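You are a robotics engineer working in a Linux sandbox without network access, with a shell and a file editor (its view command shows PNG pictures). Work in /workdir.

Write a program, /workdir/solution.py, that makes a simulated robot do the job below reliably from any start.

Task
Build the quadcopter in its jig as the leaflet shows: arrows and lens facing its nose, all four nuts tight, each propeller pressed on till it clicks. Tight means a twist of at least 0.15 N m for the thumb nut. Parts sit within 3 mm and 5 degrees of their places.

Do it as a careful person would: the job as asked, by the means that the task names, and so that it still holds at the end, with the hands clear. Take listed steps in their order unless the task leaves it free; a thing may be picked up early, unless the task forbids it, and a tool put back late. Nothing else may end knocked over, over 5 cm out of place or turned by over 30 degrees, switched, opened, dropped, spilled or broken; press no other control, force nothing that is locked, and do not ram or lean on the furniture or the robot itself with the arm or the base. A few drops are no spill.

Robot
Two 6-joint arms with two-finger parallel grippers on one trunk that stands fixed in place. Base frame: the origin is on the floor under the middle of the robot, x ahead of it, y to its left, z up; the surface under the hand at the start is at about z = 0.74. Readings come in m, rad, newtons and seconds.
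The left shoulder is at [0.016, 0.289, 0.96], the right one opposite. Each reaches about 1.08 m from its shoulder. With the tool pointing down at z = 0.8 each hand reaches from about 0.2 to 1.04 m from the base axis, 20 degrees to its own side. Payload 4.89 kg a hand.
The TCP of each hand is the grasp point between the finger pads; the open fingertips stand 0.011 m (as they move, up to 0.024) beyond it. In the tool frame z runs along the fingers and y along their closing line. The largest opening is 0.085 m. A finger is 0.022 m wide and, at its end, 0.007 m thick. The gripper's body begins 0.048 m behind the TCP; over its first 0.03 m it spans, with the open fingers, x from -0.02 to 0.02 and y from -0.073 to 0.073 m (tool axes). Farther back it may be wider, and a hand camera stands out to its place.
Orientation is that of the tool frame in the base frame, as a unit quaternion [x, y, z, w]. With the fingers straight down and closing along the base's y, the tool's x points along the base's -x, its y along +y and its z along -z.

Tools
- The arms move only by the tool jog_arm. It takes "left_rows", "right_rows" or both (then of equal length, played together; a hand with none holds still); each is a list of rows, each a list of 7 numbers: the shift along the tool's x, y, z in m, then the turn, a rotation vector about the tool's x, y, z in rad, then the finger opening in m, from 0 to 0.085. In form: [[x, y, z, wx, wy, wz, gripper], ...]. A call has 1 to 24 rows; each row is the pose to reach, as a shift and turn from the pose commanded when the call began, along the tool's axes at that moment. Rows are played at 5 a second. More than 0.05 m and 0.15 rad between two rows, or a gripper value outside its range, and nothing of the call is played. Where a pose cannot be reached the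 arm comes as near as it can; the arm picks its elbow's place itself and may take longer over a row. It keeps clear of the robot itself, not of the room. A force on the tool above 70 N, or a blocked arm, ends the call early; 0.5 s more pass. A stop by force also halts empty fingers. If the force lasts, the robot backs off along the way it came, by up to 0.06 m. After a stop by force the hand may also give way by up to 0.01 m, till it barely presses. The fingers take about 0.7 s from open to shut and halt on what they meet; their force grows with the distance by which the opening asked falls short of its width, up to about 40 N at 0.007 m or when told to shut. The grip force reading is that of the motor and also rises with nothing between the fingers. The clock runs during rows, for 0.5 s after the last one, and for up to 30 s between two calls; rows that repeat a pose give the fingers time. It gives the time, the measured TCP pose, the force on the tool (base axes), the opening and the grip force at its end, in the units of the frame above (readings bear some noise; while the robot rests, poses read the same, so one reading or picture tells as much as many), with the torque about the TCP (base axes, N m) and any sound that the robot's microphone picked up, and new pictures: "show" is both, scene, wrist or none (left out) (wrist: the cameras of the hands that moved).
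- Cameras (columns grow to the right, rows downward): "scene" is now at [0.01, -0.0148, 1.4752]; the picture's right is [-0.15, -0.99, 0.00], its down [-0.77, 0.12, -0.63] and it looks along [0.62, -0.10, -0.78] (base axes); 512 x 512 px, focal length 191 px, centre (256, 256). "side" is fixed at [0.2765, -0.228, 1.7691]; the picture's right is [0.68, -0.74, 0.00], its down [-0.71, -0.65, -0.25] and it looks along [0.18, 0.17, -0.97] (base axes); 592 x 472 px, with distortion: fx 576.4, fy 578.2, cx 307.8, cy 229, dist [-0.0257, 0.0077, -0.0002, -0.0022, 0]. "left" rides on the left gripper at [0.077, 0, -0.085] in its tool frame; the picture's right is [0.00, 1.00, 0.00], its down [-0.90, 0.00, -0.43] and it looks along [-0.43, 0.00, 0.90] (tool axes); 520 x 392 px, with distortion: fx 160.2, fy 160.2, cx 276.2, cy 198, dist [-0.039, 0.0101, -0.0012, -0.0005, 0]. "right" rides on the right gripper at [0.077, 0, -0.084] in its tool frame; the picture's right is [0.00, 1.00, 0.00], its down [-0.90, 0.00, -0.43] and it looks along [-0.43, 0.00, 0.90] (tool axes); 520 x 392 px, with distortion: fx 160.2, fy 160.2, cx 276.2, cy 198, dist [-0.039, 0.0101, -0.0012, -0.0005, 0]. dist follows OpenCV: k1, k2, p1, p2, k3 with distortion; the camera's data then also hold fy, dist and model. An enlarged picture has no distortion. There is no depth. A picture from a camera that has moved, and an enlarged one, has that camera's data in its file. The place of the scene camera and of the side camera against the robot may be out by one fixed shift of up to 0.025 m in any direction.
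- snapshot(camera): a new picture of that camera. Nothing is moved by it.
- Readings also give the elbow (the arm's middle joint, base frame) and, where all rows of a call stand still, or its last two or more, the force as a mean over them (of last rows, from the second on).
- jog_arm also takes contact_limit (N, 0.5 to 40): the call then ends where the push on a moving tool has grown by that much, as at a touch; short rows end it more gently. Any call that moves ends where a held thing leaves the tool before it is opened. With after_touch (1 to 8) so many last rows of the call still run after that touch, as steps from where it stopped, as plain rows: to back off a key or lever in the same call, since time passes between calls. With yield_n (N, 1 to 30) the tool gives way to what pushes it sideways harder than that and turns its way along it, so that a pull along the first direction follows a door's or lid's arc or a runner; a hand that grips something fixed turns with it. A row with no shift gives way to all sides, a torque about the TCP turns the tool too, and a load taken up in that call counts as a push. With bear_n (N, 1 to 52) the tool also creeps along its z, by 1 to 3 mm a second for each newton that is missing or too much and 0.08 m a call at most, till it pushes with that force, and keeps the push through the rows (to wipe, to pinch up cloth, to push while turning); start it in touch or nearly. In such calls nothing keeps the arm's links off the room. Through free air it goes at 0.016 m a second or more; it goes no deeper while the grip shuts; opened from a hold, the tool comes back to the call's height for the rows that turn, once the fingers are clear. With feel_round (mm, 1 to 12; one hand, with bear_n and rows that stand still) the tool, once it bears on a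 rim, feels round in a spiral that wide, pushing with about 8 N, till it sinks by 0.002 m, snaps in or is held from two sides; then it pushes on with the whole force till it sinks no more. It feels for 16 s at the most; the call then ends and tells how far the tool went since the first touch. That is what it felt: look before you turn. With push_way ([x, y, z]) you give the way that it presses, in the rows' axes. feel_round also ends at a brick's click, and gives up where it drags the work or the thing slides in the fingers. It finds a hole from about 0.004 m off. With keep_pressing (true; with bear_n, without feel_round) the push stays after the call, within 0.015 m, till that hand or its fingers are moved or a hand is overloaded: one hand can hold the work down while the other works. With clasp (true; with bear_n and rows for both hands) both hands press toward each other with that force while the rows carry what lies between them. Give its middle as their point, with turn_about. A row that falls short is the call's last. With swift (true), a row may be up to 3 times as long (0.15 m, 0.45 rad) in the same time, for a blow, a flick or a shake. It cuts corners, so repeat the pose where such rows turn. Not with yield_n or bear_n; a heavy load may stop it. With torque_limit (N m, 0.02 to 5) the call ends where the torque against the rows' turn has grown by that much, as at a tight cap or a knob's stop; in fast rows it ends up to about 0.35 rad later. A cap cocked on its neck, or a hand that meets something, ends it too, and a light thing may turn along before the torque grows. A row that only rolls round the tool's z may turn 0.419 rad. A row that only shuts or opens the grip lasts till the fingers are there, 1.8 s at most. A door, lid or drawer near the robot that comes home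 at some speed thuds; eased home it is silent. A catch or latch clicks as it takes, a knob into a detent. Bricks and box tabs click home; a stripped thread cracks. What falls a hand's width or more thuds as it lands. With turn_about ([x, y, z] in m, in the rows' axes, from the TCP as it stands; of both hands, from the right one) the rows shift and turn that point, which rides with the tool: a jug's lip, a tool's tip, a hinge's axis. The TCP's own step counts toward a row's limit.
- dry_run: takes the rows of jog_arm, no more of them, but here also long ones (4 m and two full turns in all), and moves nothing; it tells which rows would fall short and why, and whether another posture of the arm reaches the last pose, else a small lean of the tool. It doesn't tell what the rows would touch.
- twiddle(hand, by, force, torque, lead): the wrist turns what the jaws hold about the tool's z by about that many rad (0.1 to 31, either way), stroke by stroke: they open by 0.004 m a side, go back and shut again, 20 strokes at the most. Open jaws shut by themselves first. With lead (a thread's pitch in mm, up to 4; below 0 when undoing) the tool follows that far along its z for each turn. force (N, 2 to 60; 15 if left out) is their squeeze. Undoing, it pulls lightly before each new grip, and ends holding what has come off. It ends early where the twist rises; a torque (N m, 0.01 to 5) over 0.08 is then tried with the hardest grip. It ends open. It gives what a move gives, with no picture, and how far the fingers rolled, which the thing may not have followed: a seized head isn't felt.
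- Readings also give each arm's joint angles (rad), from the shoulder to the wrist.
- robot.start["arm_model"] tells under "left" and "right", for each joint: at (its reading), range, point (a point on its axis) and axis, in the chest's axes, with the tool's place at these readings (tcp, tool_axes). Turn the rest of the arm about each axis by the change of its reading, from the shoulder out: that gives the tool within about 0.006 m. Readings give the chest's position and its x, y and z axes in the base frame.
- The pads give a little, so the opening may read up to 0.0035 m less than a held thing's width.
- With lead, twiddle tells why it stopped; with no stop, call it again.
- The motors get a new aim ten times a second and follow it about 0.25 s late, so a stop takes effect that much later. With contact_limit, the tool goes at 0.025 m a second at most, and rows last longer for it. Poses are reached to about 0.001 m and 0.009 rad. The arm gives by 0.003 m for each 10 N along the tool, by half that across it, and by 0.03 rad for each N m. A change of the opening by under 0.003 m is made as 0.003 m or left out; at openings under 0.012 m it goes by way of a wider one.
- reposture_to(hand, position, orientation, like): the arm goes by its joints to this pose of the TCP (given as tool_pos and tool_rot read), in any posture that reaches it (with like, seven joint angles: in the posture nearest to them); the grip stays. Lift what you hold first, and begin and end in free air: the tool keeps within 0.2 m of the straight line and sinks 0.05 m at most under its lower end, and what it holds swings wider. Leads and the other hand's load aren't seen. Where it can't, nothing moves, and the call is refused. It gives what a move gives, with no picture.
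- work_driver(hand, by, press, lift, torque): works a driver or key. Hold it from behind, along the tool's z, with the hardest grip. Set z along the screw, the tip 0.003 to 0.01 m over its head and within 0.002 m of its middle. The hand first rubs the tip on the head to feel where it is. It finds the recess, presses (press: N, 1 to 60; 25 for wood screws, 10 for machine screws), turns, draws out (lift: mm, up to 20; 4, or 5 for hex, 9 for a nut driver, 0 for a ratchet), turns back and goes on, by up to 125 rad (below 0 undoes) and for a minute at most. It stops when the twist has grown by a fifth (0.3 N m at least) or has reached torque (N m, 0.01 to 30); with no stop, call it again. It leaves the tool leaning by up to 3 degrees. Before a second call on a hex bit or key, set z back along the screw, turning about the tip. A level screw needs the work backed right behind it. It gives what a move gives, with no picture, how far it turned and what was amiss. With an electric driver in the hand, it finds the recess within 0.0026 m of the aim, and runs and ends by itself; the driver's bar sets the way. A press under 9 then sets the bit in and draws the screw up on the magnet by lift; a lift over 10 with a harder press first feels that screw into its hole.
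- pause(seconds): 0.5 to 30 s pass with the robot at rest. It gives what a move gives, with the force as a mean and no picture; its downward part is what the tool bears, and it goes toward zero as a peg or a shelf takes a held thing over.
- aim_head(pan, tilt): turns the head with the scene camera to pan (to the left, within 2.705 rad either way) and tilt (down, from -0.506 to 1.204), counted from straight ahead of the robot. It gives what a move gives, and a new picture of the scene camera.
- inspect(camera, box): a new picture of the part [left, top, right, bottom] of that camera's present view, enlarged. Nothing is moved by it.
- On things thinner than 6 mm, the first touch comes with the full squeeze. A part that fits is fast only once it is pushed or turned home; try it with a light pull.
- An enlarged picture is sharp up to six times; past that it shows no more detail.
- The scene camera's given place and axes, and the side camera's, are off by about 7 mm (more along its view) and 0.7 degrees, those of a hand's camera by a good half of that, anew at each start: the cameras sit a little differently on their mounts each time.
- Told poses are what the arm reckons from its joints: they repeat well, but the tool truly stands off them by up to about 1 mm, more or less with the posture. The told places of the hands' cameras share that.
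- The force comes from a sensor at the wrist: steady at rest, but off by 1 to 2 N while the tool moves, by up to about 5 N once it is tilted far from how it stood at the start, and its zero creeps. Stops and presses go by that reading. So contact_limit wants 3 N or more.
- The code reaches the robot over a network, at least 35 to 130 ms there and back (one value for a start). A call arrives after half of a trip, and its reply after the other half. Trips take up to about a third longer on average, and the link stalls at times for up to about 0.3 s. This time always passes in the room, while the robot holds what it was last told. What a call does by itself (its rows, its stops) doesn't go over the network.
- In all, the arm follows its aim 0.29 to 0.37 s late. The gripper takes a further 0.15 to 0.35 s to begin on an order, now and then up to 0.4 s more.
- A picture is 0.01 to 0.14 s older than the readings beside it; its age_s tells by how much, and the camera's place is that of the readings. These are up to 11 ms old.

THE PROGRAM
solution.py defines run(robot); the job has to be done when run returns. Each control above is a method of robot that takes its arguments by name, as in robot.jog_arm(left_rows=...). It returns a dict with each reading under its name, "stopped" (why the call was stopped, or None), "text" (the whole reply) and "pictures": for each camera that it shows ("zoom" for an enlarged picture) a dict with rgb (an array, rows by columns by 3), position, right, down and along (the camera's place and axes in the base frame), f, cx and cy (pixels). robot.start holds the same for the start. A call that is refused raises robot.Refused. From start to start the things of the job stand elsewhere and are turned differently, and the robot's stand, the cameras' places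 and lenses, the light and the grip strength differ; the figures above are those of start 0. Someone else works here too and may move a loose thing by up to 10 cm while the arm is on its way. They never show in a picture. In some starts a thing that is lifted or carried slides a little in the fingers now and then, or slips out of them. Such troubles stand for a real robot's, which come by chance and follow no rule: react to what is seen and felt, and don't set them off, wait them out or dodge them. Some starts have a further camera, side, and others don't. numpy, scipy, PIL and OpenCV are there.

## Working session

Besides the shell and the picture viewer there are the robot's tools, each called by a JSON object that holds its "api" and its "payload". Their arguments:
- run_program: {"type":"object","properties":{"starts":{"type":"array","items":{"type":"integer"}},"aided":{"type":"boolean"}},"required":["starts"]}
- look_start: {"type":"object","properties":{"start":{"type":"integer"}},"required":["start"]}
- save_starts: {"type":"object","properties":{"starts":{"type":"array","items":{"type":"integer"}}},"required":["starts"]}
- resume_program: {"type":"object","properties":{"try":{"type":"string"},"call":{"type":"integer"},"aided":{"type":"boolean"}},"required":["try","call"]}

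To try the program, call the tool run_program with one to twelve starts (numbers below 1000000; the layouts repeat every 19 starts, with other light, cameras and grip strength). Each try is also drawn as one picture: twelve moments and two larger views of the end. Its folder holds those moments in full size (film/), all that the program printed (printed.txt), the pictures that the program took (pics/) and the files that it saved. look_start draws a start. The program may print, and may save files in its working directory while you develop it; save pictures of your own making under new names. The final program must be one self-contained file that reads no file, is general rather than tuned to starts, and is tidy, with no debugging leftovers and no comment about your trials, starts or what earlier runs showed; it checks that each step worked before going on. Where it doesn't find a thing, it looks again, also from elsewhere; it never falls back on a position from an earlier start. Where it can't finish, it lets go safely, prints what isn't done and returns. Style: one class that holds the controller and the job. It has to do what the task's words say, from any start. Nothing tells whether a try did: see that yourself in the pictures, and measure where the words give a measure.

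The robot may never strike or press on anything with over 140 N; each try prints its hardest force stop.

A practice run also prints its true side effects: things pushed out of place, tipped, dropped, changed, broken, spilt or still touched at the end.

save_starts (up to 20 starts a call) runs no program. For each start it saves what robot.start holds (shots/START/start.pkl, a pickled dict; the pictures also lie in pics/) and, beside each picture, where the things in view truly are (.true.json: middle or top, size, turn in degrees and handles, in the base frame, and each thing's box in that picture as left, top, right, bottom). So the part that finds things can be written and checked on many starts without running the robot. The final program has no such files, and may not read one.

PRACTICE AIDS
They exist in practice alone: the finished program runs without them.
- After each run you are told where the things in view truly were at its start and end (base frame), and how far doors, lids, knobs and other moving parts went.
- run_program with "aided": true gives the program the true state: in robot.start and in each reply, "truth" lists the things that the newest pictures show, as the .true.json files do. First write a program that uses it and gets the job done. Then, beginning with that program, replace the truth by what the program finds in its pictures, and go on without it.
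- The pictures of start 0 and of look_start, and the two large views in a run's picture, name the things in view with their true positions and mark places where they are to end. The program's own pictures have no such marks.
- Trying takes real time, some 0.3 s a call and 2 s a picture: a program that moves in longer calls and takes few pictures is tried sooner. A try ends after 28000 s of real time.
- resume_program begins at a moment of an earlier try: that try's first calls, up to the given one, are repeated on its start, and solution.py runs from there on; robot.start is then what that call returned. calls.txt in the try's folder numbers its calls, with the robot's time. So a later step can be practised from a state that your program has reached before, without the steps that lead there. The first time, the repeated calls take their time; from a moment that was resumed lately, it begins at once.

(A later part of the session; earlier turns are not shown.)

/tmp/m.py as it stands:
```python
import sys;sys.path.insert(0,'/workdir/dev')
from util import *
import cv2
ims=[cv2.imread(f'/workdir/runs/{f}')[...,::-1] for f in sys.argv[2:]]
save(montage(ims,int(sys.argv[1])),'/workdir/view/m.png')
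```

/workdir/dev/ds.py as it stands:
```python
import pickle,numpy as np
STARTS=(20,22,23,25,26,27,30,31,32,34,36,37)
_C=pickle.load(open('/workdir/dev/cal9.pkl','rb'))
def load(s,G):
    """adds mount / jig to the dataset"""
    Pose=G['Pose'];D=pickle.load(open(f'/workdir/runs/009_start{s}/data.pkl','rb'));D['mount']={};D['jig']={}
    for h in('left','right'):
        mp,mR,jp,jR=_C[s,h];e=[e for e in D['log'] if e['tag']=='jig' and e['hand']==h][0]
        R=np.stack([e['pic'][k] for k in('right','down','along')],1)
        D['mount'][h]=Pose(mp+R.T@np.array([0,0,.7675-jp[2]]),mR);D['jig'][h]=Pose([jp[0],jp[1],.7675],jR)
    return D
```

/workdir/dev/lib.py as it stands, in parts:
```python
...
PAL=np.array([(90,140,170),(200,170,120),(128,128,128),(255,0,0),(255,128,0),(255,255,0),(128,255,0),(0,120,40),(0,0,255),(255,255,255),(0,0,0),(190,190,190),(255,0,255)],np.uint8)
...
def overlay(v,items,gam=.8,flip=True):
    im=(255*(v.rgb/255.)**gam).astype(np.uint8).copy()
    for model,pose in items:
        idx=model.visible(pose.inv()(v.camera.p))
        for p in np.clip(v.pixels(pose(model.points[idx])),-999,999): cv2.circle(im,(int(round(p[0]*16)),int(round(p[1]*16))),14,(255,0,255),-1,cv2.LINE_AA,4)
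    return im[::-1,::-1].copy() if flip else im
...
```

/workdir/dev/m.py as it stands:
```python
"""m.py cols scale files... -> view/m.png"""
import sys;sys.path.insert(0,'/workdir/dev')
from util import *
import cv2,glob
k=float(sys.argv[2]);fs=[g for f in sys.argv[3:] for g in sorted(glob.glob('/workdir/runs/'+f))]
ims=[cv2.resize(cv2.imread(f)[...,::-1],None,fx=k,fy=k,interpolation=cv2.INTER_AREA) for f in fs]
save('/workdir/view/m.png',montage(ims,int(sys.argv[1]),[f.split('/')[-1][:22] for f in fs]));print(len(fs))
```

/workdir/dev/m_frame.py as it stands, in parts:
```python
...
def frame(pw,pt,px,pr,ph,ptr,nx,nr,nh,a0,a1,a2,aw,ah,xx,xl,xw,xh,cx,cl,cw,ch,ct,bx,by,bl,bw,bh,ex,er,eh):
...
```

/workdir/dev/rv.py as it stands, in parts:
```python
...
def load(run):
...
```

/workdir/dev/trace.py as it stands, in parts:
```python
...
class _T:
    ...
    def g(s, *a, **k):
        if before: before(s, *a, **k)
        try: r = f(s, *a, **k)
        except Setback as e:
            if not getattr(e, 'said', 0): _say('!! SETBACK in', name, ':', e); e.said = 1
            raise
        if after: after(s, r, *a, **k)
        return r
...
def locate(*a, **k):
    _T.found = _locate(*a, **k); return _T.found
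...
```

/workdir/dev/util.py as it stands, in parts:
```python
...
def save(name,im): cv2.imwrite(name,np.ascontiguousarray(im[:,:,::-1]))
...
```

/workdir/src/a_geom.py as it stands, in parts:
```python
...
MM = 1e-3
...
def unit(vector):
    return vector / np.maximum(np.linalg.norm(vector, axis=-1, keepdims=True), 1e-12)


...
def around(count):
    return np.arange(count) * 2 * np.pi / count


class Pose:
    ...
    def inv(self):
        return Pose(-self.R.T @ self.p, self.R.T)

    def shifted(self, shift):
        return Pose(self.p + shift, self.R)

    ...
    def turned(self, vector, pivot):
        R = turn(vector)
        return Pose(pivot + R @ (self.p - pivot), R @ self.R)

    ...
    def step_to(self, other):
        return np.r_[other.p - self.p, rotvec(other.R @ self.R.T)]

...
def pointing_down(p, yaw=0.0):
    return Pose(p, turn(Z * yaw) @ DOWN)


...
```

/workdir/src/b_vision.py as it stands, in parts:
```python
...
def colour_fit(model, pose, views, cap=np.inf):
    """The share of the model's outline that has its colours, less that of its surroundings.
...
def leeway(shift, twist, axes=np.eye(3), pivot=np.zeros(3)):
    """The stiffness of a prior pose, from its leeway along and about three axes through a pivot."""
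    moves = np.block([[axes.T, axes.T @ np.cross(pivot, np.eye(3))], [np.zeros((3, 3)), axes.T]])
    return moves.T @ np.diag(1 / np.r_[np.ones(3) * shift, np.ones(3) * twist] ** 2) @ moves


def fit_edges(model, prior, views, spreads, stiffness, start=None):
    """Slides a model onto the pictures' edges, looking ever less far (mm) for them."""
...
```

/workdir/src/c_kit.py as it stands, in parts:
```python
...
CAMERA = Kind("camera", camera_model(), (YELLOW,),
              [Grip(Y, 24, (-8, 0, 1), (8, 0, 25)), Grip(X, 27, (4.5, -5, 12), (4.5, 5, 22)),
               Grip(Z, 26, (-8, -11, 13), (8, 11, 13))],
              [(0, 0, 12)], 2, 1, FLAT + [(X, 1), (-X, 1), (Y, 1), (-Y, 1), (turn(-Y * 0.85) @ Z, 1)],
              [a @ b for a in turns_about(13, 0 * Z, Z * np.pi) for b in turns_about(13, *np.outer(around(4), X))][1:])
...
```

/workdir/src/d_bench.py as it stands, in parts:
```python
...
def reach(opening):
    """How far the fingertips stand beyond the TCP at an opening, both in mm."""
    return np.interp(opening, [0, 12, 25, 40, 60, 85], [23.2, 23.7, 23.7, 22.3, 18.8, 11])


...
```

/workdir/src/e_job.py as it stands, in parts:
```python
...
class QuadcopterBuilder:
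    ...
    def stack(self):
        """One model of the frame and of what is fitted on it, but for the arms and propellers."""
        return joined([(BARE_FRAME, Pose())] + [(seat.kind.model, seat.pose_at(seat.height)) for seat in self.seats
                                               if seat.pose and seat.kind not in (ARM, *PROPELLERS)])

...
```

View /workdir/view/m.png

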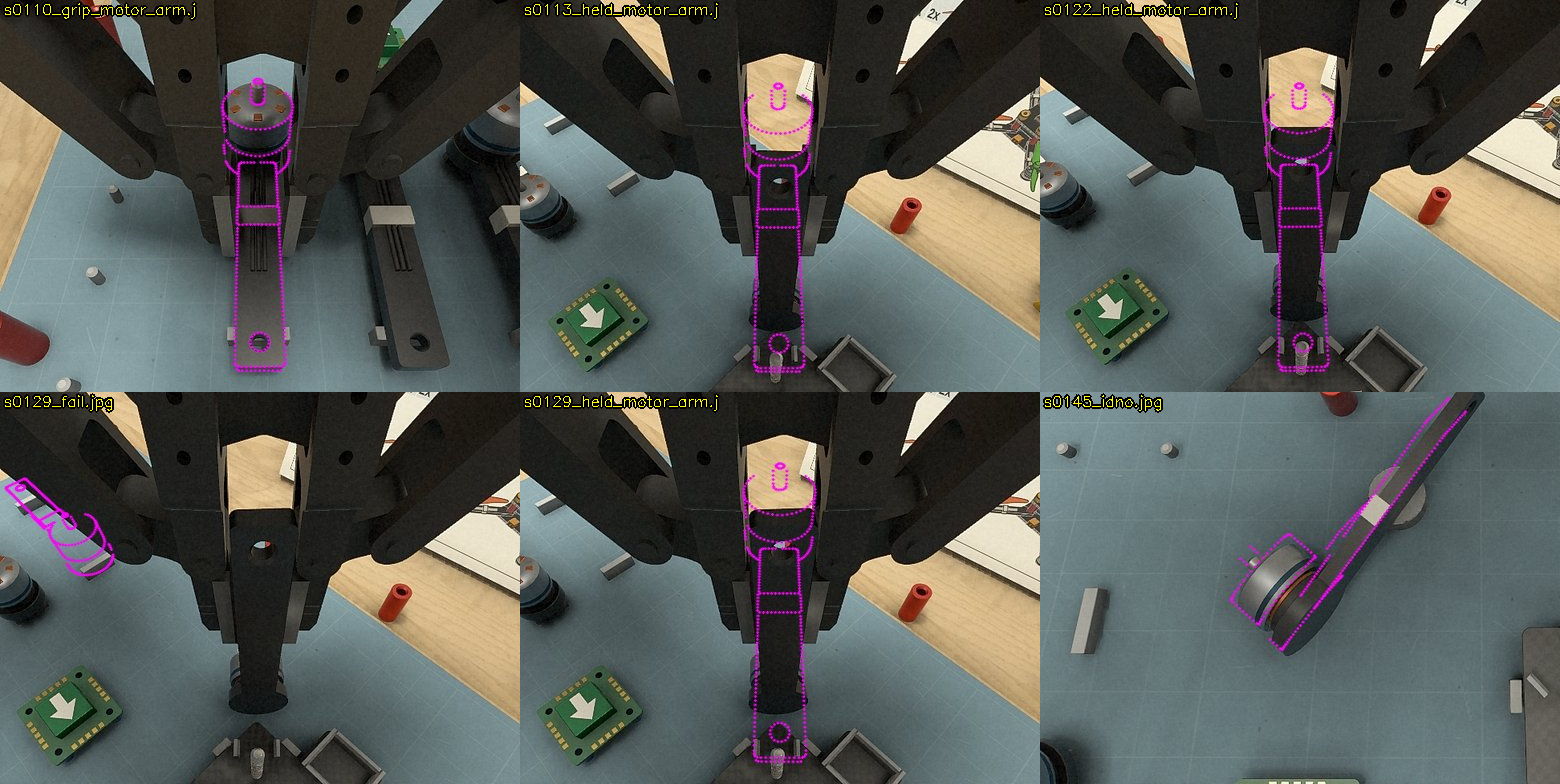

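```bash
cd /workdir
cat dev/trace.py | sed -n 1,200p | cut -c1-200 | head -190
```

```text
# ================================================================ development trace
import time as _time, pickle as _pickle, traceback as _tb
np.set_printoptions(linewidth=200, precision=1, suppress=True)
class _T:
    log = None; B = None; n = 0; views = []; depth = 0
def _say(*a):
    t = _T.B.readings['time_s'] if _T.B else 0
    print('%6.1f c%-4d %s' % (t, _T.n, ' ' * _T.depth + ' '.join(str(x) for x in a)), file=_T.log, flush=True)
def _pp(pose):
    f = _T.B.hand.frame or Pose(); q = f.inv() @ pose
    return '[%.1f %.1f %.1f] tilt %.1f yaw %.1f' % (*(q.p * 1e3), np.degrees(angle_between(q.R[:, 2], Z)), np.degrees(q.yaw))
def _pt(p): return '%s %s c%.2f s%.2f l%.2f' % (p.kind.name, _pp(p.pose), p.colour, p.support, p.lead) if p else 'None'
def _pl(p):
    if not p: return 'None'
    g = p.grasp
    return 'cost %.1f %s w%.0f open %.0f tilt %.0f head %.2f tip %s -> %s tilt %.0f head %.2f' % (p.cost, 'fit' if p.fits else 'MAT', p.grip.width, p.opening * 1e3,
        np.degrees(angle_between(p.pick.R[:, 2], -Z)), _T.B.hand.heading(p.pick), g(Z * reach(p.grip.width) * MM) * 1e3, _pp(p.target), np.degrees(angle_between((p.target @ g).R[:, 2], -Z)), _T.B.hand
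def _shot(view, items, tag):
    im = (255 * (view.rgb / 255.) ** .8).astype(np.uint8).copy()
    for model, pose in items:
        for p in np.clip(view.pixels(pose(model.points[model.visible(pose.inv()(view.camera.p))])), -999, 999):
            cv2.circle(im, (int(round(p[0] * 16)), int(round(p[1] * 16))), 12, (255, 0, 255), -1, cv2.LINE_AA, 4)
    cv2.imwrite('s%04d_%s.jpg' % (view.n, tag.replace(' ', '_')), im[::-1, ::-1, ::-1], [1, 85])
def _wrap(name, after=None, before=None):
    f = getattr(QuadcopterBuilder, name)
    def g(s, *a, **k):
        if before: before(s, *a, **k)
        try: r = f(s, *a, **k)
        except Setback as e:
            if not getattr(e, 'said', 0): _say('!! SETBACK in', name, ':', e); e.said = 1
            raise
        if after: after(s, r, *a, **k)
        return r
    setattr(QuadcopterBuilder, name, g)
def _state(s):
    h = s.hand.name; r = s.readings
    return 'F%s w%.1f g%.0f' % (np.array(r[h + '_force']), s.width * 1e3, r[h + '_gripper_force'])
def _call(s, r, control, **k):
    _T.n += 1
    extra = [l for l in r['text'].split('\n') if l and not l.startswith(('left_', 'right_', 'time', 'chest', 'head', 'truth', 'every row')) and 'joints allow a turn' not in l]
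    extra = [l.replace('the force on the tool changed by as much as was asked; the commanded pose now lies on the row\'s line, as far along as the tool got', 'touch') for l in extra]
    opts = {a: b for a, b in k.items() if not a.endswith('rows') and a != 'hand'}
    if control != 'inspect' and (extra or 'bear_n' in k):
        f = s.hand.frame or Pose()
        _say('   #', control, opts, '|'.join(extra)[:330], 'tip z %.1f' % ((s.tool.p[2] - f.p[2]) * 1e3 - reach(s.width * 1e3)), _state(s))
def _look(s, v, *a):
    v.n = _T.n; _T.last = v
    _T.views.append(dict(n=_T.n, hand=s.hand.name, tool=(s.tool.p, s.tool.R), width=s.width, mount=(s.hand.mount.p, s.hand.mount.R), cast=s.hand.cast,
                         frame=s.hand.frame and (s.hand.frame.p, s.hand.frame.R)))
def _reloc(s, r, part, views):
    _say('  reloc', len(views), _pt(_T.found)); _shot(views[-1], [(part.kind.model, part.pose)], 'loc ' + part.kind.name)
def _load(s, ok, lifted=True):
    L = s.hand.load; v = _T.last; d = _T.held.step_to(L.held)
    _say('  inhand' if lifted else '  gripped', 'd', d[:3] * 1e3, np.degrees(d[3:]), 'own c%.2f s%.2f' % (colour_fit(L.part.kind.model, s.tool @ L.held, [v]),
         fit_edges(L.part.kind.model, s.tool @ L.held, [v], (.4,), leeway(1e-5, 1e-5))[1]), '' if lifted else _state(s))
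    _shot(v, [(L.part.kind.model, s.tool @ L.held)], ('held ' if lifted else 'grip ') + L.part.kind.name)
def _exam(s, ok, seat, p, share):
    if share < 1 or ok: _say('  examine', 'OK' if ok else 'DOUBT', _pt(p), 'd', (p.pose.p - (s.hand.frame @ seat.pose_at(seat.height)).p) * 1e3)
    if share < 1: _shot(_T.last, [(p.kind.model, p.pose)], 'seat ' + p.kind.name)
def _shaft(s, r, seat):
    arm = seat.carrier.pose; d = np.r_[seat.x, seat.y, 0] * MM - arm(X * MOTOR * MM)
    _say('  shaft', '%.1f %.1f' % (seat.x, seat.y), 'moved', d[:2] * 1e3); _shot(_T.last, [(ARM.model, s.hand.frame @ arm.shifted(d * [1, 1, 0]))], 'shaft')
_locate = locate
def locate(*a, **k):
    _T.found = _locate(*a, **k); return _T.found
def _ident(s, p, place, kinds):
    _say('  identify', (place - s.hand.frame.p) * 1e3, _pt(p) if p else 'no: ' + _pt(_T.found))
    _shot(_T.last, [((p or _T.found).kind.model, (p or _T.found).pose)], 'id' if p else 'idno')
def _map(s, *a):
    pal = np.array([(90,140,170),(200,170,120),(128,128,128),(255,0,0),(255,128,0),(255,255,0),(128,255,0),(0,120,40),(0,0,255),(255,255,255),(0,0,0),(190,190,190),(255,0,255)], np.uint8)
    im = pal[s.bench.colours]; im[~s.bench.seen] = 0; im[Obstacles(s.bench, s.things()).maps[..., 0] > s.bench.mat_level + .003] //= 2
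    cv2.imwrite('map%04d.png' % _T.n, im[100:850, 100:1200][::-1, ::-1, ::-1])
    _say('parts:', ' '.join(f"{k.name.split()[-1][:3]}:{sum(p.kind is k for p in s.loose)}" for k in dict.fromkeys(x.kind for x in s.seats)))
_wrap('call', _call); _wrap('look', _look)
_wrap('calibrate', lambda s, r, g: _say('calibrated', s.hand.name, 'mount', s.hand.mount.p * 1e3, 'frame', s.hand.frame.p * 1e3, np.degrees(rotvec(s.hand.frame.R))))
_wrap('set_up', _map); _wrap('survey', _map, lambda s: _say('SURVEY')); _wrap('identify', _ident)
_wrap('advance', None, lambda s, seat: _say('==', seat.name))
_wrap('choose', lambda s, p, seat: _say('  chose', s.hand_for(p).name, _pt(p)))
_wrap('plan', lambda s, p, *a: _say('  plan', _pl(p)))
def _relocfail(s, part, views): _T.rv = views
_wrap('relocate', _reloc, _relocfail)
_wrap('measure_load', _load, lambda s, **k: setattr(_T, 'held', s.hand.load.held))
_wrap('settle', lambda s, r, goal: _say('  settle miss', s.tool.step_to(goal)[:3] * 1e3))
_wrap('lower', lambda s, h, seat: _say('  lowered to %.1f (rest %.1f)' % (h, seat.rest), _state(s)))
_wrap('measure_shaft', _shaft)
def _work(s, strayed, arms):
    sw = [1e3 * a.pose_at(0).inv()(a.pose(X * MOTOR * MM))[1] for a in arms]
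    _say('  WORK', s.hand.name[0], strayed[:2] * 1e3, np.array(sw))
    if max(np.abs([*sw, *strayed * 1e3])) > 1.5 or all(x.pose for x in s.seats): _shot(_T.last, [(s.stack(), s.hand.frame.shifted(strayed))] + [(ARM.model, s.hand.frame @ a.pose) for a in arms], 'work
_wrap('measure_work', _work); _wrap('pinch', lambda s, r, *a: _say('  PINCH')); _wrap('push_frame', lambda s, r, *a: _say('  PUSH')); _wrap('handiest')
_wrap('accept', _exam); _wrap('set_down', lambda s, r, t: _say('  set down', _pt(s.loose[-1])))
def _rec(s):
    _say('RECOVER; last located', _pt(_T.found)); _shot(_T.last, [(_T.found.kind.model, _T.found.pose)], 'fail')
_wrap('recover', None, _rec)
for _n in ('play', 'approach', 'carry', 'grip', 'fasten', 'insert', 'make_room', 'stand_to_see', 'put_aside', 'rise'): _wrap(_n)
def run(robot):
    _T.log = open('log.txt', 'w'); t0 = _time.time()
    _T.B = B = QuadcopterBuilder(robot)
    if 'TWEAK' in globals(): TWEAK(B)
    try: B.build()
    except BaseException:
        _say(_tb.format_exc()); print(_tb.format_exc()[-600:])
    finally:
        _say('END real %.0f s' % (_time.time() - t0)); _pickle.dump(_T.views, open('views.pkl', 'wb')); _T.log.close()
```

```bash
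cd /workdir && python - <<'E'
import glob,re,collections
st=collections.defaultdict(list)
for f in sorted(glob.glob('runs/015_*/log.txt')):
    seat=None;g=None
    for l in open(f):
        if ' chose ' in l: seat=re.search(r'chose \w+ (.*?) \[',l).group(1)
        m=re.search(r'(gripped|inhand) d \[(.*?)\] \[(.*?)\] own c(\S+) s(\S+)',l)
        if m:
            c,s=float(m.group(4)),float(m.group(5))
            if m.group(1)=='gripped': g=(c,s)
            else: st[seat].append((c,s,g[0],g[1],[float(x) for x in m.group(2).split()],[float(x) for x in m.group(3).split()],f[5:18],l.split()[1]))
import numpy as np
for k,v in st.items():
    a=np.array([x[:4] for x in v]); print(k,len(v),'c',np.percentile(a[:,0],[0,5,25,50]).round(2),'s',np.percentile(a[:,1],[0,5,25,50]).round(2))
    for x in v:
        if x[0]<x[2]-0.25 or x[1]<0.7*x[3] or abs(x[4][2])>1.5 or max(map(abs,x[5]))>1.2: print('    ',x)
E
for s in 95 104 108; do echo "-- $s"; grep "BUMP\|PUSH\|SETBACK\|WORK" runs/015_start$s/log.txt | awk '/BUMP/{f=1} f' | head -12 | cut -c1-120; done
```

```text
motor arm 52 c [0.52 0.67 0.81 0.89] s [0.24 0.28 0.36 0.41]
     (0.52, 0.24, 0.89, 0.44, [-0.1, 0.9, 2.0], [-0.2, 0.0, 0.3], '015_start106/', 'c113')
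     (0.6, 0.24, 0.89, 0.44, [-0.4, -0.8, 1.9], [-0.1, 0.0, -0.7], '015_start106/', 'c122')
     (0.58, 0.25, 0.89, 0.44, [0.4, 1.0, -3.3], [-0.0, 0.2, 0.8], '015_start106/', 'c129')
     (0.9, 0.51, 0.9, 0.44, [0.7, -0.6, -0.3], [0.1, 2.1, -0.2], '015_start106/', 'c269')
     (0.88, 0.45, 0.88, 0.4, [-0.3, -0.2, -0.7], [0.0, 1.4, -0.0], '015_start113/', 'c166')
     (0.79, 0.35, 0.66, 0.4, [0.4, -0.8, -1.2], [0.0, -1.9, 0.4], '015_start96/l', 'c225')
speed controller 24 c [0.77 0.79 0.83 0.86] s [0.54 0.55 0.6  0.65]
flight controller 11 c [0.78 0.8  0.82 0.83] s [0.53 0.56 0.62 0.64]
     (0.88, 0.64, 0.83, 0.57, [-0.0, 0.1, 4.7], [0.0, 0.1, -0.3], '015_start103/', 'c305')
     (0.85, 0.6, 0.84, 0.58, [-0.2, -0.4, 4.2], [-0.0, 0.0, -0.1], '015_start96/l', 'c314')
camera 12 c [0.27 0.31 0.93 1.02] s [0.45 0.47 0.54 0.58]
     (0.27, 0.45, 1.01, 0.51, [-1.4, 0.4, 6.4], [-0.1, -4.7, 0.2], '015_start100/', 'c264')
     (0.35, 0.48, 1.03, 0.48, [-0.2, 0.1, 6.7], [-0.0, 0.0, 0.3], '015_start100/', 'c299')
     (1.02, 0.64, 0.99, 0.51, [-1.2, -0.9, -0.2], [-0.1, -2.6, -0.1], '015_start106/', 'c493')
     (1.05, 0.6, 1.08, 0.54, [0.1, -0.2, -0.2], [-0.1, -1.6, -0.4], '015_start109/', 'c291')
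     (0.99, 0.62, 1.16, 0.43, [0.1, 0.1, 3.4], [0.0, 0.0, 0.6], '015_start113/', 'c359')
sleeve 42 c [0.95 0.96 0.98 0.99] s [0.52 0.55 0.58 0.61]
     (1.01, 0.64, 0.99, 0.56, [-0.5, 0.4, -0.3], [0.1, -1.4, -0.1], '015_start102/', 'c401')
     (0.99, 0.62, 0.95, 0.55, [-1.0, 0.5, 0.1], [0.1, -2.0, -0.3], '015_start102/', 'c426')
     (1.0, 0.62, 0.81, 0.48, [-0.6, 0.4, 0.5], [-0.1, -1.8, -0.0], '015_start108/', 'c438')
top plate 10 c [0.93 0.94 0.96 0.96] s [0.56 0.56 0.61 0.63]
thumb nut 40 c [0.85 0.87 0.89 0.91] s [0.77 0.79 0.8  0.81]
green propeller 20 c [0.79 0.82 0.87 0.88] s [0.31 0.31 0.36 0.4 ]
     (0.88, 0.31, 0.94, 0.25, [0.1, -0.1, -0.9], [-0.1, 0.1, 7.1], '015_start96/l', 'c867')
orange propeller 21 c [0.01 0.84 0.96 0.98] s [0.18 0.28 0.34 0.38]
     (0.98, 0.37, 0.99, 0.37, [-0.5, 0.2, -1.9], [0.1, -0.1, 0.1], '015_start100/', 'c753')
     (0.98, 0.41, 0.98, 0.37, [-0.0, -0.6, -1.3], [0.0, -0.0, -7.1], '015_start103/', 'c856')
     (0.99, 0.37, 0.99, 0.42, [0.0, -0.3, 0.2], [-0.0, -0.0, -4.2], '015_start106/', 'c1064')
     (0.01, 0.18, 0.95, 0.31, [-0.0, 1.2, 0.7], [0.0, 0.0, -1.3], '015_start96/l', 'c932')
     (0.97, 0.29, 0.92, 0.27, [-0.4, 0.4, 2.5], [-0.1, 0.0, 0.0], '015_start96/l', 'c980')
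-- 95
 347.5 c233    BUMP [0.9 5.  0. ]
 349.3 c235    WORK l [0.5 4.5] [ 0.8  0.5 -0.7 -0.6]
 349.3 c235  !! SETBACK in handiest : there is no room for the fingers
 351.6 c237    WORK l [0.8 4.5] [ 0.8  0.4 -0.7 -0.5]
 351.6 c237  !! SETBACK in handiest : there is no room for the fingers
 353.8 c239    WORK l [0.8 4.5] [ 0.7  0.4 -0.7 -0.6]
 353.8 c239  !! SETBACK in handiest : there is no room for the fingers
 419.2 c273    WORK r [0.9 8.4] [ 1.8  3.2 -2.3 -2.4]
 419.2 c273  !! SETBACK in handiest : there is no room for the fingers
 421.5 c275    WORK r [0.8 8.4] [ 1.8  3.1 -2.4 -2.4]
 421.5 c275  !! SETBACK in handiest : there is no room for the fingers
 423.9 c277    WORK r [0.8 8.4] [ 1.8  3.1 -2.4 -2.4]
-- 104
 380.3 c259    BUMP [ 5.4 -1.6  0. ]
 382.1 c261    WORK l [ 4.9 -1.6] [-0.2  1.5  0.9 -0.8]
 397.9 c270    PUSH
 399.8 c272    WORK l [-0.4 -1.9] [-0.3  1.2  0.7 -0.4]
 442.2 c299    WORK r [0.2 0.4] [-0.2  1.5  0.3 -0.8]
 491.3 c331    WORK r [0.1 0.1] [-0.4  1.4  0.4 -0.7]
 535.1 c358    WORK r [-0. -0.] [-0.3  1.2  0.3 -0.5]
 605.6 c400    BUMP [-4.8  0.3  0. ]
 607.6 c402    WORK r [-5.4  2.1] [ 0.9  0.7 -0.9 -0.2]
 624.1 c410    PUSH
 626.5 c412    WORK r [0.6 1.6] [ 0.4  1.3 -0.8 -0.5]
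 664.1 c440    WORK r [0.1 0.7] [ 0.2  1.1 -1.  -0.4]
-- 108
 367.3 c252    BUMP [-5.5 -0.5  0. ]
 369.2 c254    WORK l [ 0.1 -1.2] [-12.1   6.   -1.3  -3.3]
 369.2 c254  !! SETBACK in handiest : there is no room for the fingers
 371.3 c256    WORK l [-5.6 -0.5] [0.4 0.  0.2 1.5]
 386.4 c264    PUSH
 388.6 c266    WORK l [ 0.3 -0.7] [-0.4  0.3  0.7  1.4]
 438.8 c297    WORK r [ 0.  -0.4] [-0.   0.2  0.2  1.4]
 481.4 c327    WORK r [ 0.2 -0.4] [-0.1  0.2  0.3  1.6]
 498.1 c337    WORK r [ 0.3 -0.5] [-0.5  0.1  0.5  0.9]
 565.3 c380    BUMP [-4.8  0.1  0. ]
 567.2 c382    WORK r [-5.3 -0.1] [ 1.  -0.6 -0.7  1.8]
 583.8 c391    PUSH
```

```bash
cd /workdir && cat dev/rv.py dev/lib.py | cut -c1-220; cat dev/tw_bump.py | cut -c1-200; sed -n '/^class Model/,/^def joined/p' src/a_geom.py
```

```text
"""views of a run: V=load('011_start0'); V[n] -> View, with .tool .frame"""
from lib import *
from util import load_pic
def load(run):
    d=f'/workdir/runs/{run}';meta=pickle.load(open(d+'/views.pkl','rb'));pics=sorted(glob.glob(d+'/pics/*_zoom.json'),key=lambda f:int(f.split('/')[-1].split('_')[0]))
    assert len(meta)==len(pics),(len(meta),len(pics))
    class V(dict):
        def __missing__(s,n):
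            m,f=[(m,f) for m,f in zip(meta,pics) if m['n']==n][0]
            v=View(load_pic(f[:-5]),Pose(*m['mount']),m['cast']);v.tool=Pose(*m['tool']);v.frame=m['frame'] and Pose(*m['frame']);v.width=m['width'];v.hand=m['hand']
            fingers=hand_model(round(v.width/MM));v.blockers=[(fingers,v.tool)];v.behind_hand=v.silhouette(fingers.solids,v.tool,MM)
            return v
    return V()
def pt(p,f):
    q=f.inv()@p.pose
    return '%s %s tilt %.1f yaw %.1f c%.2f s%.2f l%.2f'%(p.kind.name,q.p*1e3,np.degrees(angle_between(q.R[:,2],Z)),np.degrees(q.yaw),p.colour,p.support,p.lead)
import sys,time,glob;sys.path.insert(0,'/workdir/dev')
import pickle,numpy as np,cv2
from util import save,montage
for _f in sorted(glob.glob('/workdir/src/*.py')): exec(compile(open(_f).read(),_f,'exec'))
np.set_printoptions(linewidth=200,precision=2,suppress=True)
import ds
PAL=np.array([(90,140,170),(200,170,120),(128,128,128),(255,0,0),(255,128,0),(255,255,0),(128,255,0),(0,120,40),(0,0,255),(255,255,255),(0,0,0),(190,190,190),(255,0,255)],np.uint8)
def dsload(s):
    D=ds.load(s,globals());D['cast']={}
    for h in('left','right'):
        e=[e for e in D['log'] if e['tag']=='jig' and e['hand']==h][0]
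        D['cast'][h]=np.median(chroma(e['pic']['rgb']).reshape(-1,2),0)-MAT_CHROMA
    D['view']=lambda e:View(e['pic'],D['mount'][e['hand']],D['cast'][e['hand']])
    return D
def overlay(v,items,gam=.8,flip=True):
    im=(255*(v.rgb/255.)**gam).astype(np.uint8).copy()
    for model,pose in items:
        idx=model.visible(pose.inv()(v.camera.p))
        for p in np.clip(v.pixels(pose(model.points[idx])),-999,999): cv2.circle(im,(int(round(p[0]*16)),int(round(p[1]*16))),14,(255,0,255),-1,cv2.LINE_AA,4)
    return im[::-1,::-1].copy() if flip else im
def small(im,k): return cv2.resize(im,None,fx=k,fy=k,interpolation=cv2.INTER_AREA)
def TWEAK(B):
    L = {0: (0.51, -0.12), 1: (0.46, -0.02), 2: (0.51, 0.03), 3: (0.51, -0.07), 4: (0.46, -0.12), 5: (0.46, -0.07), 6: (0.51, -0.02), 7: (0.46, 0.03), 8: (0.56, -0.02), 9: (0.51, -0.07), 10: (0.51, -0
    rng = np.random.default_rng(int(abs(B.readings["right_tool_pos"][0]) * 1e4))
    def bump(s, r, seat, part):
        f = s.hand.frame; lay = min(L, key=lambda k: np.linalg.norm(f.p[:2] - L[k]))
        if lay not in BUMP or seat.name not in ("rear left arm", "camera", "rear left sleeve", "top plate") or getattr(seat, "bumped", 0): return
        seat.bumped = 1; k = rng.integers(4); way = turn(Z * (k * np.pi / 2 + rng.uniform(-.3, .3))) @ X * rng.uniform(.003, .006)
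        sx, sy = -np.sign(way[0] + 1e-9), -np.sign(way[1] + 1e-9)
        tool = pointing_down(f(np.array([-27 * sx, -27 * sy, 35.5 + reach(5)]) * MM), 0)
        s.approach(tool, 0.02); s.set_fingers(0); s.shift(Z * .0045, .002, hold=1); s.shift(way, .002, hold=1); s.shift(-Z * .002, .002, hold=1); s.set_fingers(.02); s.shift(Z * .04, .01)
        _say("  BUMP", way * 1e3)
    _wrap("fasten", bump)
BUMP = (0, 3)
class Model:
    """A set of solids, with sample points along the edges that a picture may show."""

    def __init__(self, solids, spacing=1.0):
        self.solids = solids
        self.bodies = [s for s in solids if not s.flat]
        self.corners = np.concatenate([s.corners for s in solids])
        self.centre = (self.corners.min(0) + self.corners.max(0)) / 2
        self.radius = np.linalg.norm(self.corners - self.centre, axis=1).max()
        rows = []
        for solid in solids:
            for a, b, n1, n2 in solid.segments():
                counts = np.maximum(1, np.round(np.linalg.norm(b - a, axis=1) / (spacing * MM))).astype(int)
                edge = np.repeat(np.arange(len(a)), counts)
                along = np.concatenate([(np.arange(n) + 0.5) / n for n in counts])[:, None]
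                sharp = (np.einsum("ij,ij->i", n1, n2) < 0.75) | solid.flat
                rows.append((a[edge] + along * (b - a)[edge], unit(b - a)[edge], n1[edge], n2[edge], sharp[edge]))
        self.points, self.tangents, self.n1, self.n2, self.sharp = (np.concatenate(c) for c in zip(*rows))

    def hidden(self, points, eye):
        covered = np.zeros(len(points), bool)
        for solid in self.bodies:
            covered |= solid.hides(points, eye)
        return covered

    def visible(self, eye):
        """Indices of the edge samples seen from a point in the model's frame."""
        sight = unit(eye - self.points)
        a, b = np.einsum("ij,ij->i", sight, self.n1), np.einsum("ij,ij->i", sight, self.n2)
        seen = np.flatnonzero(np.where(self.sharp, np.maximum(a, b) > 0.1, a * b < 0))
        return seen[~self.hidden(self.points[seen], eye)]

    def scatter(self, count):
        """Evenly spread points of the surface, with normals, paints and the area that each stands for."""
        faces = [solid.triangles() for solid in self.bodies]
        paints = np.repeat([list(PAINTS).index(solid.paint) for solid in self.bodies], [len(f) for f in faces])
        a, b, c = np.concatenate(faces).transpose(1, 0, 2)
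        normals = np.cross(b - a, c - a)
        total = np.cumsum(np.linalg.norm(normals, axis=1)) / 2
        k = np.arange(count)
        face = np.searchsorted(total, (k + 0.5) / count * total[-1])
        u, v = np.sqrt(k * 0.7548777 % 1)[:, None], (k * 0.5698403 % 1)[:, None]
        points = a[face] * (1 - u) + u * (b[face] * (1 - v) + c[face] * v)
        paints = paints[face]
        for mark in self.solids:
            if mark.flat:
                paints[mark.covers(points)] = list(PAINTS).index(mark.paint)
        return points, unit(normals[face]), paints, total[-1] / count

    @cached_property
    def fine_points(self):
        return self.scatter(8000)

    @cached_property
    def skin(self):
        return Skin(self)


def joined(things):
```

```bash
cd /workdir && cat > dev/t_inh.py <<'E'
from rv import *
def first(v,kind):
    tip=v.tool(Z*0.02); p=locate(kind,[v],tip,v.frame.p[2]-.03,[None]); return p.pose
def hyp(kind,v,seen,guesses):
    tool=v.tool; expected=v.camera@seen
    across,pivot=tool.R[:,1],tool(Z*.018); down=unit(across*across[2]-Z); axes=np.stack([np.cross(across,down),across,down],1)
    for drop,pitch,spin in guesses:
        start=expected.turned(pitch*across+spin*down,pivot).shifted(drop*MM*down)
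        st=leeway([.1*MM,.4*MM,2*MM],[.002,.1 if pitch else .002,.02],axes,pivot+drop*MM*down-start.p)
        pose,sup=fit_edges(kind.model,start,[v],(1.5,1,.6,.4,.3),st)
        d=(tool.inv()@expected).step_to(tool.inv()@pose)
        print(drop,pitch,spin,'s %.2f c %.2f'%(sup,colour_fit(kind.model,pose,[v])),d[:3]*1e3,np.degrees(d[3:]))
if __name__=='__main__':
    V=load('015_start100'); g,h=V[261],V[264]
    guess=pointing_down(np.zeros(3),0)
    best=max((fit_edges(CAMERA.model,g.tool@pointing_down(np.array([0,0,12+reach(24)])*MM,y).inv(),[g],(1.5,1,.6,.4,.3),leeway([1.5*MM,1.5*MM,.05*MM],[.002,.002,.02])) for y in around(2)),key=lambda f:f[1]+colour_fit(CAMERA.model,f[0],[g]))
    print(best[1]); hyp(CAMERA,h,g.camera.inv()@best[0],[(d,p,0) for d in(0,3,6) for p in(0,-.1,.1)])
    save('view/m.png',np.hstack([overlay(g,[(CAMERA.model,best[0])]),overlay(h,[(CAMERA.model,h.camera@g.camera.inv()@best[0])]),PAL[h.colours][::-1,::-1]]))
E
python dev/t_inh.py
```

```text
0.382479293607209
0 0 0 s 0.33 c 1.04 [-0.07  0.03 -0.29] [ 0.02 -0.03  0.31]
0 -0.1 0 s 0.37 c 1.04 [-0.64 -0.03 -0.38] [ 0.02 -2.02  0.34]
0 0.1 0 s 0.30 c 1.03 [ 1.05  0.07 -0.79] [-0.    3.57  0.39]
3 0 0 s 0.33 c 1.05 [-0.08  0.03 -0.27] [ 0.02 -0.03  0.31]
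3 -0.1 0 s 0.37 c 1.04 [-0.65 -0.05 -0.36] [ 0.01 -2.02  0.31]
3 0.1 0 s 0.36 c 0.58 [ 2.1  -0.09  2.52] [-0.05  6.87  0.57]
6 0 0 s 0.39 c 0.37 [ 0.   -0.    5.17] [-0.   -0.01  0.12]
6 -0.1 0 s 0.39 c 0.22 [-1.4  -0.14  6.86] [-0.04 -4.82 -0.03]
6 0.1 0 s 0.38 c 0.41 [ 3.29 -0.2   3.59] [-0.03 10.64  0.46]
```

View /workdir/view/m.png

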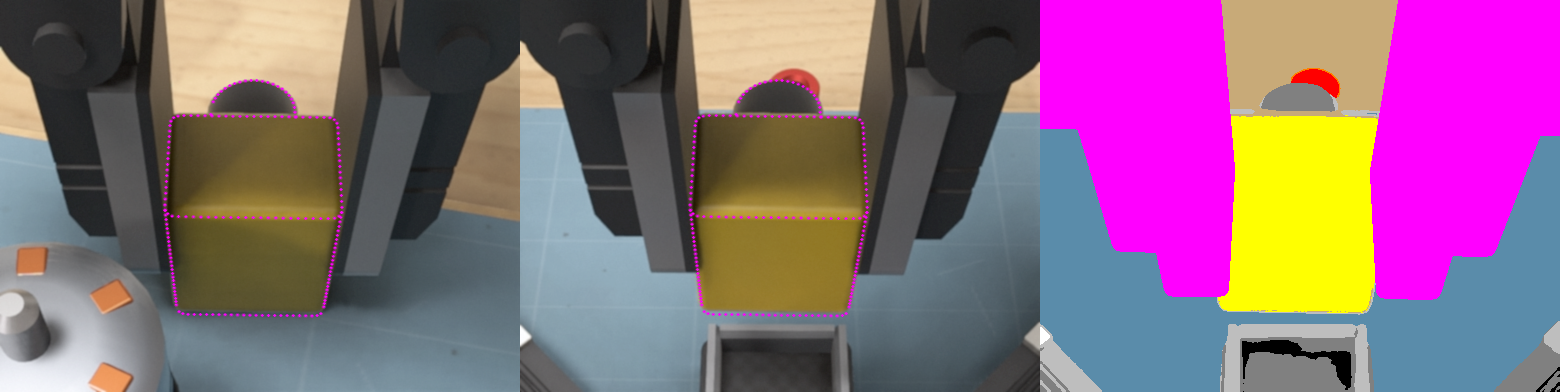

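```bash
cd /workdir && grep -h "examine.*propeller" runs/015_*/log.txt | awk '{print $5,$(NF-9),$(NF-8),$(NF-7),$(NF-6),$(NF-5)}' | sed 's/.*yaw //' | awk '{y=$1; y=(y+360)%90-45; printf "%.1f ", y}'; echo; grep "examine.*propeller\|inhand" runs/015_start108/log.txt | tail -8 | cut -c1-150; grep "WORK\|PINCH\|PUSH\|==\|BUMP\|SETB" runs/015_start104/log.txt | tail -32 | cut -c1-100; for s in 100 96 102 103 106 109 110 113; do echo $s pinches $(grep -c PINCH runs/015_start$s/log.txt) $(grep WORK runs/015_start$s/log.txt | tail -1) feel $(grep -c feel_round runs/015_start$s/log.txt); done
```

```text
-0.5 -45.0 0.1 0.1 -45.0 0.6 0.1 0.2 -0.5 -45.0 0.1 -45.0 -45.0 -45.0 -0.2 0.4 -45.0 -45.0 -0.5 0.3 -45.0 -45.0 -0.2 -45.0 -9.0 -45.0 -45.0 0.1 0.3 -45.0 -45.0 0.0 -1.1 -45.0 0.2 0.0 0.3 -45.0 0.2 -1.1 -0.1 
1769.3 c795    examine OK green propeller [91.9 92.8 25.6] tilt 0.1 yaw -134.2 c0.97 s0.48 l0.39 d [ 0.6  0.5 -0. ]
1797.3 c818    inhand d [ 0.4 -0.2 -0.3] [ 0.  -0.1  0.1] own c0.98 s0.41 
1818.4 c832    examine OK orange propeller [91.4 -92.7 25.6] tilt 0.1 yaw -44.8 c0.98 s0.46 l0.35 d [ 0.6 -0.1  0. ]
1848.9 c855    inhand d [ 0.6  0.3 -0. ] [ 0.1  0.1 -0. ] own c0.92 s0.42 
1869.1 c868    examine OK green propeller [-91.0 -90.6 25.6] tilt 0.1 yaw 44.8 c0.98 s0.43 l1.06 d [0.4 0.6 0. ]
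1896.6 c891    inhand d [ 0.  -0.2 -0.9] [ 0.1 -0.   0.2] own c0.97 s0.40 
1936.5 c907    examine DOUBT orange propeller [-91.3 93.5 25.6] tilt 0.1 yaw -47.7 c0.19 s0.18 l0.34 d [ 0.6  1.3 -0. ]
1945.6 c916    examine OK orange propeller [-92.2 92.5 27.8] tilt 0.1 yaw 126.0 c0.84 s0.42 l0.37 d [-0.3  0.3  2.2]
1945.1 c843    WORK l [-0.  -0.7] [ 2.5  0.9 -0.7  0.1]
2000.9 c882  == front right propeller
2003.6 c884    WORK r [ 0.2 -0.2] [-17.2   1.4  -0.7  -0.2]
2020.7 c892    PINCH
2023.4 c894    WORK r [ 0.  -0.4] [-17.4   1.1  -0.8  -0.2]
2039.2 c901    PINCH
2041.9 c903    WORK r [ 0.1 -0.4] [-17.4   1.1  -0.8  -0.2]
2058.8 c911    PINCH
2107.0 c946  == rear right propeller
2109.9 c948    WORK r [ 0.5 -0.6] [-17.4   2.1   0.2   0.2]
2126.4 c956    PINCH
2142.4 c964    PINCH
2145.2 c966    WORK r [ 0.2 -0.5] [-17.7   1.3  -0.6  -0.2]
2162.6 c974    PINCH
2165.3 c976    WORK r [ 0.6 -0.5] [-18.    1.7  -0.4  -0.4]
2181.5 c983    PINCH
2228.3 c1019 == rear left propeller
2231.0 c1021   WORK r [ 0.3 -0.4] [-17.4   1.8  -0.2  -0.1]
2247.3 c1029   PINCH
2264.6 c1039   PINCH
2267.4 c1041   WORK r [ 0.6 -0.5] [-18.1   1.5  -0.2  -0.5]
2283.7 c1049   PINCH
2286.5 c1051   WORK r [ 0.5 -0.5] [-18.1   1.4  -0.3  -0.5]
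2303.2 c1059   PINCH
2361.0 c1098   WORK r [ 0.5 -0.2] [-15.9   3.8   1.5   1.4]
2379.8 c1108   PINCH
2396.3 c1117   PINCH
2411.4 c1125   PINCH
2414.1 c1127   WORK r [ 0.7 -0.5] [-18.3   1.6  -0.1  -0.6]
2431.6 c1135   PINCH
2434.4 c1137   WORK r [ 0.8 -0.3] [-18.2   1.8  -0.3  -0.9]
2452.8 c1146   PINCH
100 pinches 5 1747.8 c790 WORK r [0.5 0.2] [-0.3 1.3 0.4 0.6] feel 2
96 pinches 13 2149.3 c1012 WORK r [-0.3 0.2] [-0.5 -1.9 1.5 0.3] feel 1
102 pinches 1 1777.3 c815 WORK r [0.7 0.5] [-0.4 1. 0.7 -1. ] feel 0
103 pinches 8 1933.3 c882 WORK r [-0. 0.] [-1.7 0.8 -0.9 -1. ] feel 0
106 pinches 13 2439.1 c1178 WORK r [ 0.5 -0. ] [ 1.1 -1.4 -0.8 -0.3] feel 6
109 pinches 1 1735.8 c747 WORK r [0.3 0.2] [-0.1 1.2 -0.5 -0.7] feel 2
110 pinches 6 1741.5 c799 WORK r [0.3 0.4] [-1.3 -0.8 1.2 -0.1] feel 0
113 pinches 2 1838.6 c826 WORK r [0.8 0.3] [ 0.5 1.1 1. -0.2] feel 1
```

```bash
cd /workdir && awk '$1>1895' runs/015_start108/log.txt | grep -v "settle miss" | cut -c1-170 | head -24; python dev/m.py 3 1.0 '015_start104/s0884_work*' '015_start104/s0843_work*' '015_start104/s113*_work*' '015_start96/s1012_work*' '015_start108/s0907*' '015_start108/s0916*'
```

```text
1896.6 c891    inhand d [ 0.  -0.2 -0.9] [ 0.1 -0.   0.2] own c0.97 s0.40 
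1901.2 c894     # jog_arm {'contact_limit': 7} stopped in row 10 (right hand): touch tip z 32.6 F[-0.2  0.   1.6] w15.2 g25
1901.2 c894    lowered to 32.4 (rest 30.6) F[-0.2  0.   1.6] w15.2 g25
1918.5 c895     # jog_arm {'bear_n': 9, 'feel_round': 2} the right tool went since the first touch: [-0.0012, -0.0006, -0.0051] tip z 27.1 F[4.2 2.5 7.1] w14.8 g25
1918.5 c895    lowered to 26.9 (rest 30.6) F[4.2 2.5 7.1] w14.8 g25
1929.3 c902     # jog_arm {'contact_limit': 5} stopped in row 9 (right hand): touch tip z 43.7 F[-0.4  0.7  2.1] w0.0 g24
1931.2 c903     # jog_arm {'bear_n': 15}  tip z 42.8 F[-0.3 -1.1 13.5] w0.0 g24
1933.0 c904     # jog_arm {'bear_n': 25} heard: snap tip z 42.0 F[-2.9 -4.1 25.3] w0.0 g24
1936.5 c907    examine DOUBT orange propeller [-91.3 93.5 25.6] tilt 0.1 yaw -47.7 c0.19 s0.18 l0.34 d [ 0.6  1.3 -0. ]
1936.5 c907  == rear left propeller
1939.3 c909    WORK r [0.1 0.2] [ 1.3 -0.9 -0.2  0.4]
1939.3 c909    chose right orange propeller [-91.3 93.5 25.6] tilt 0.1 yaw -47.7 c0.19 s0.18 l0.34
1943.6 c912    reloc 1 orange propeller [-92.2 92.3 27.9] tilt 0.1 yaw 126.0 c0.73 s0.42 l0.50
1943.6 c914    plan cost 2.9 fit w15 open 24 tilt 0 head -0.94 tip [0.  0.  1.5] -> [-91.9 92.2 25.6] tilt 0.0 yaw 135.0 tilt 0 head -0.78
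1945.6 c916    reloc 2 orange propeller [-92.2 92.5 27.8] tilt 0.1 yaw 126.0 c0.84 s0.42 l0.37
1945.6 c916    examine OK orange propeller [-92.2 92.5 27.8] tilt 0.1 yaw 126.0 c0.84 s0.42 l0.37 d [-0.3  0.3  2.2]
1949.3 c918    WORK r [-0.1  0.3] [ 1.6 -0.9 -0.4  2. ]
1964.1 c926    PINCH
1978.6 c934    PINCH
1981.2 c936    WORK r [0.7 0.1] [ 0.6 -0.7  0.2  1.5]
1986.3 c937  END real 3491 s
6
```

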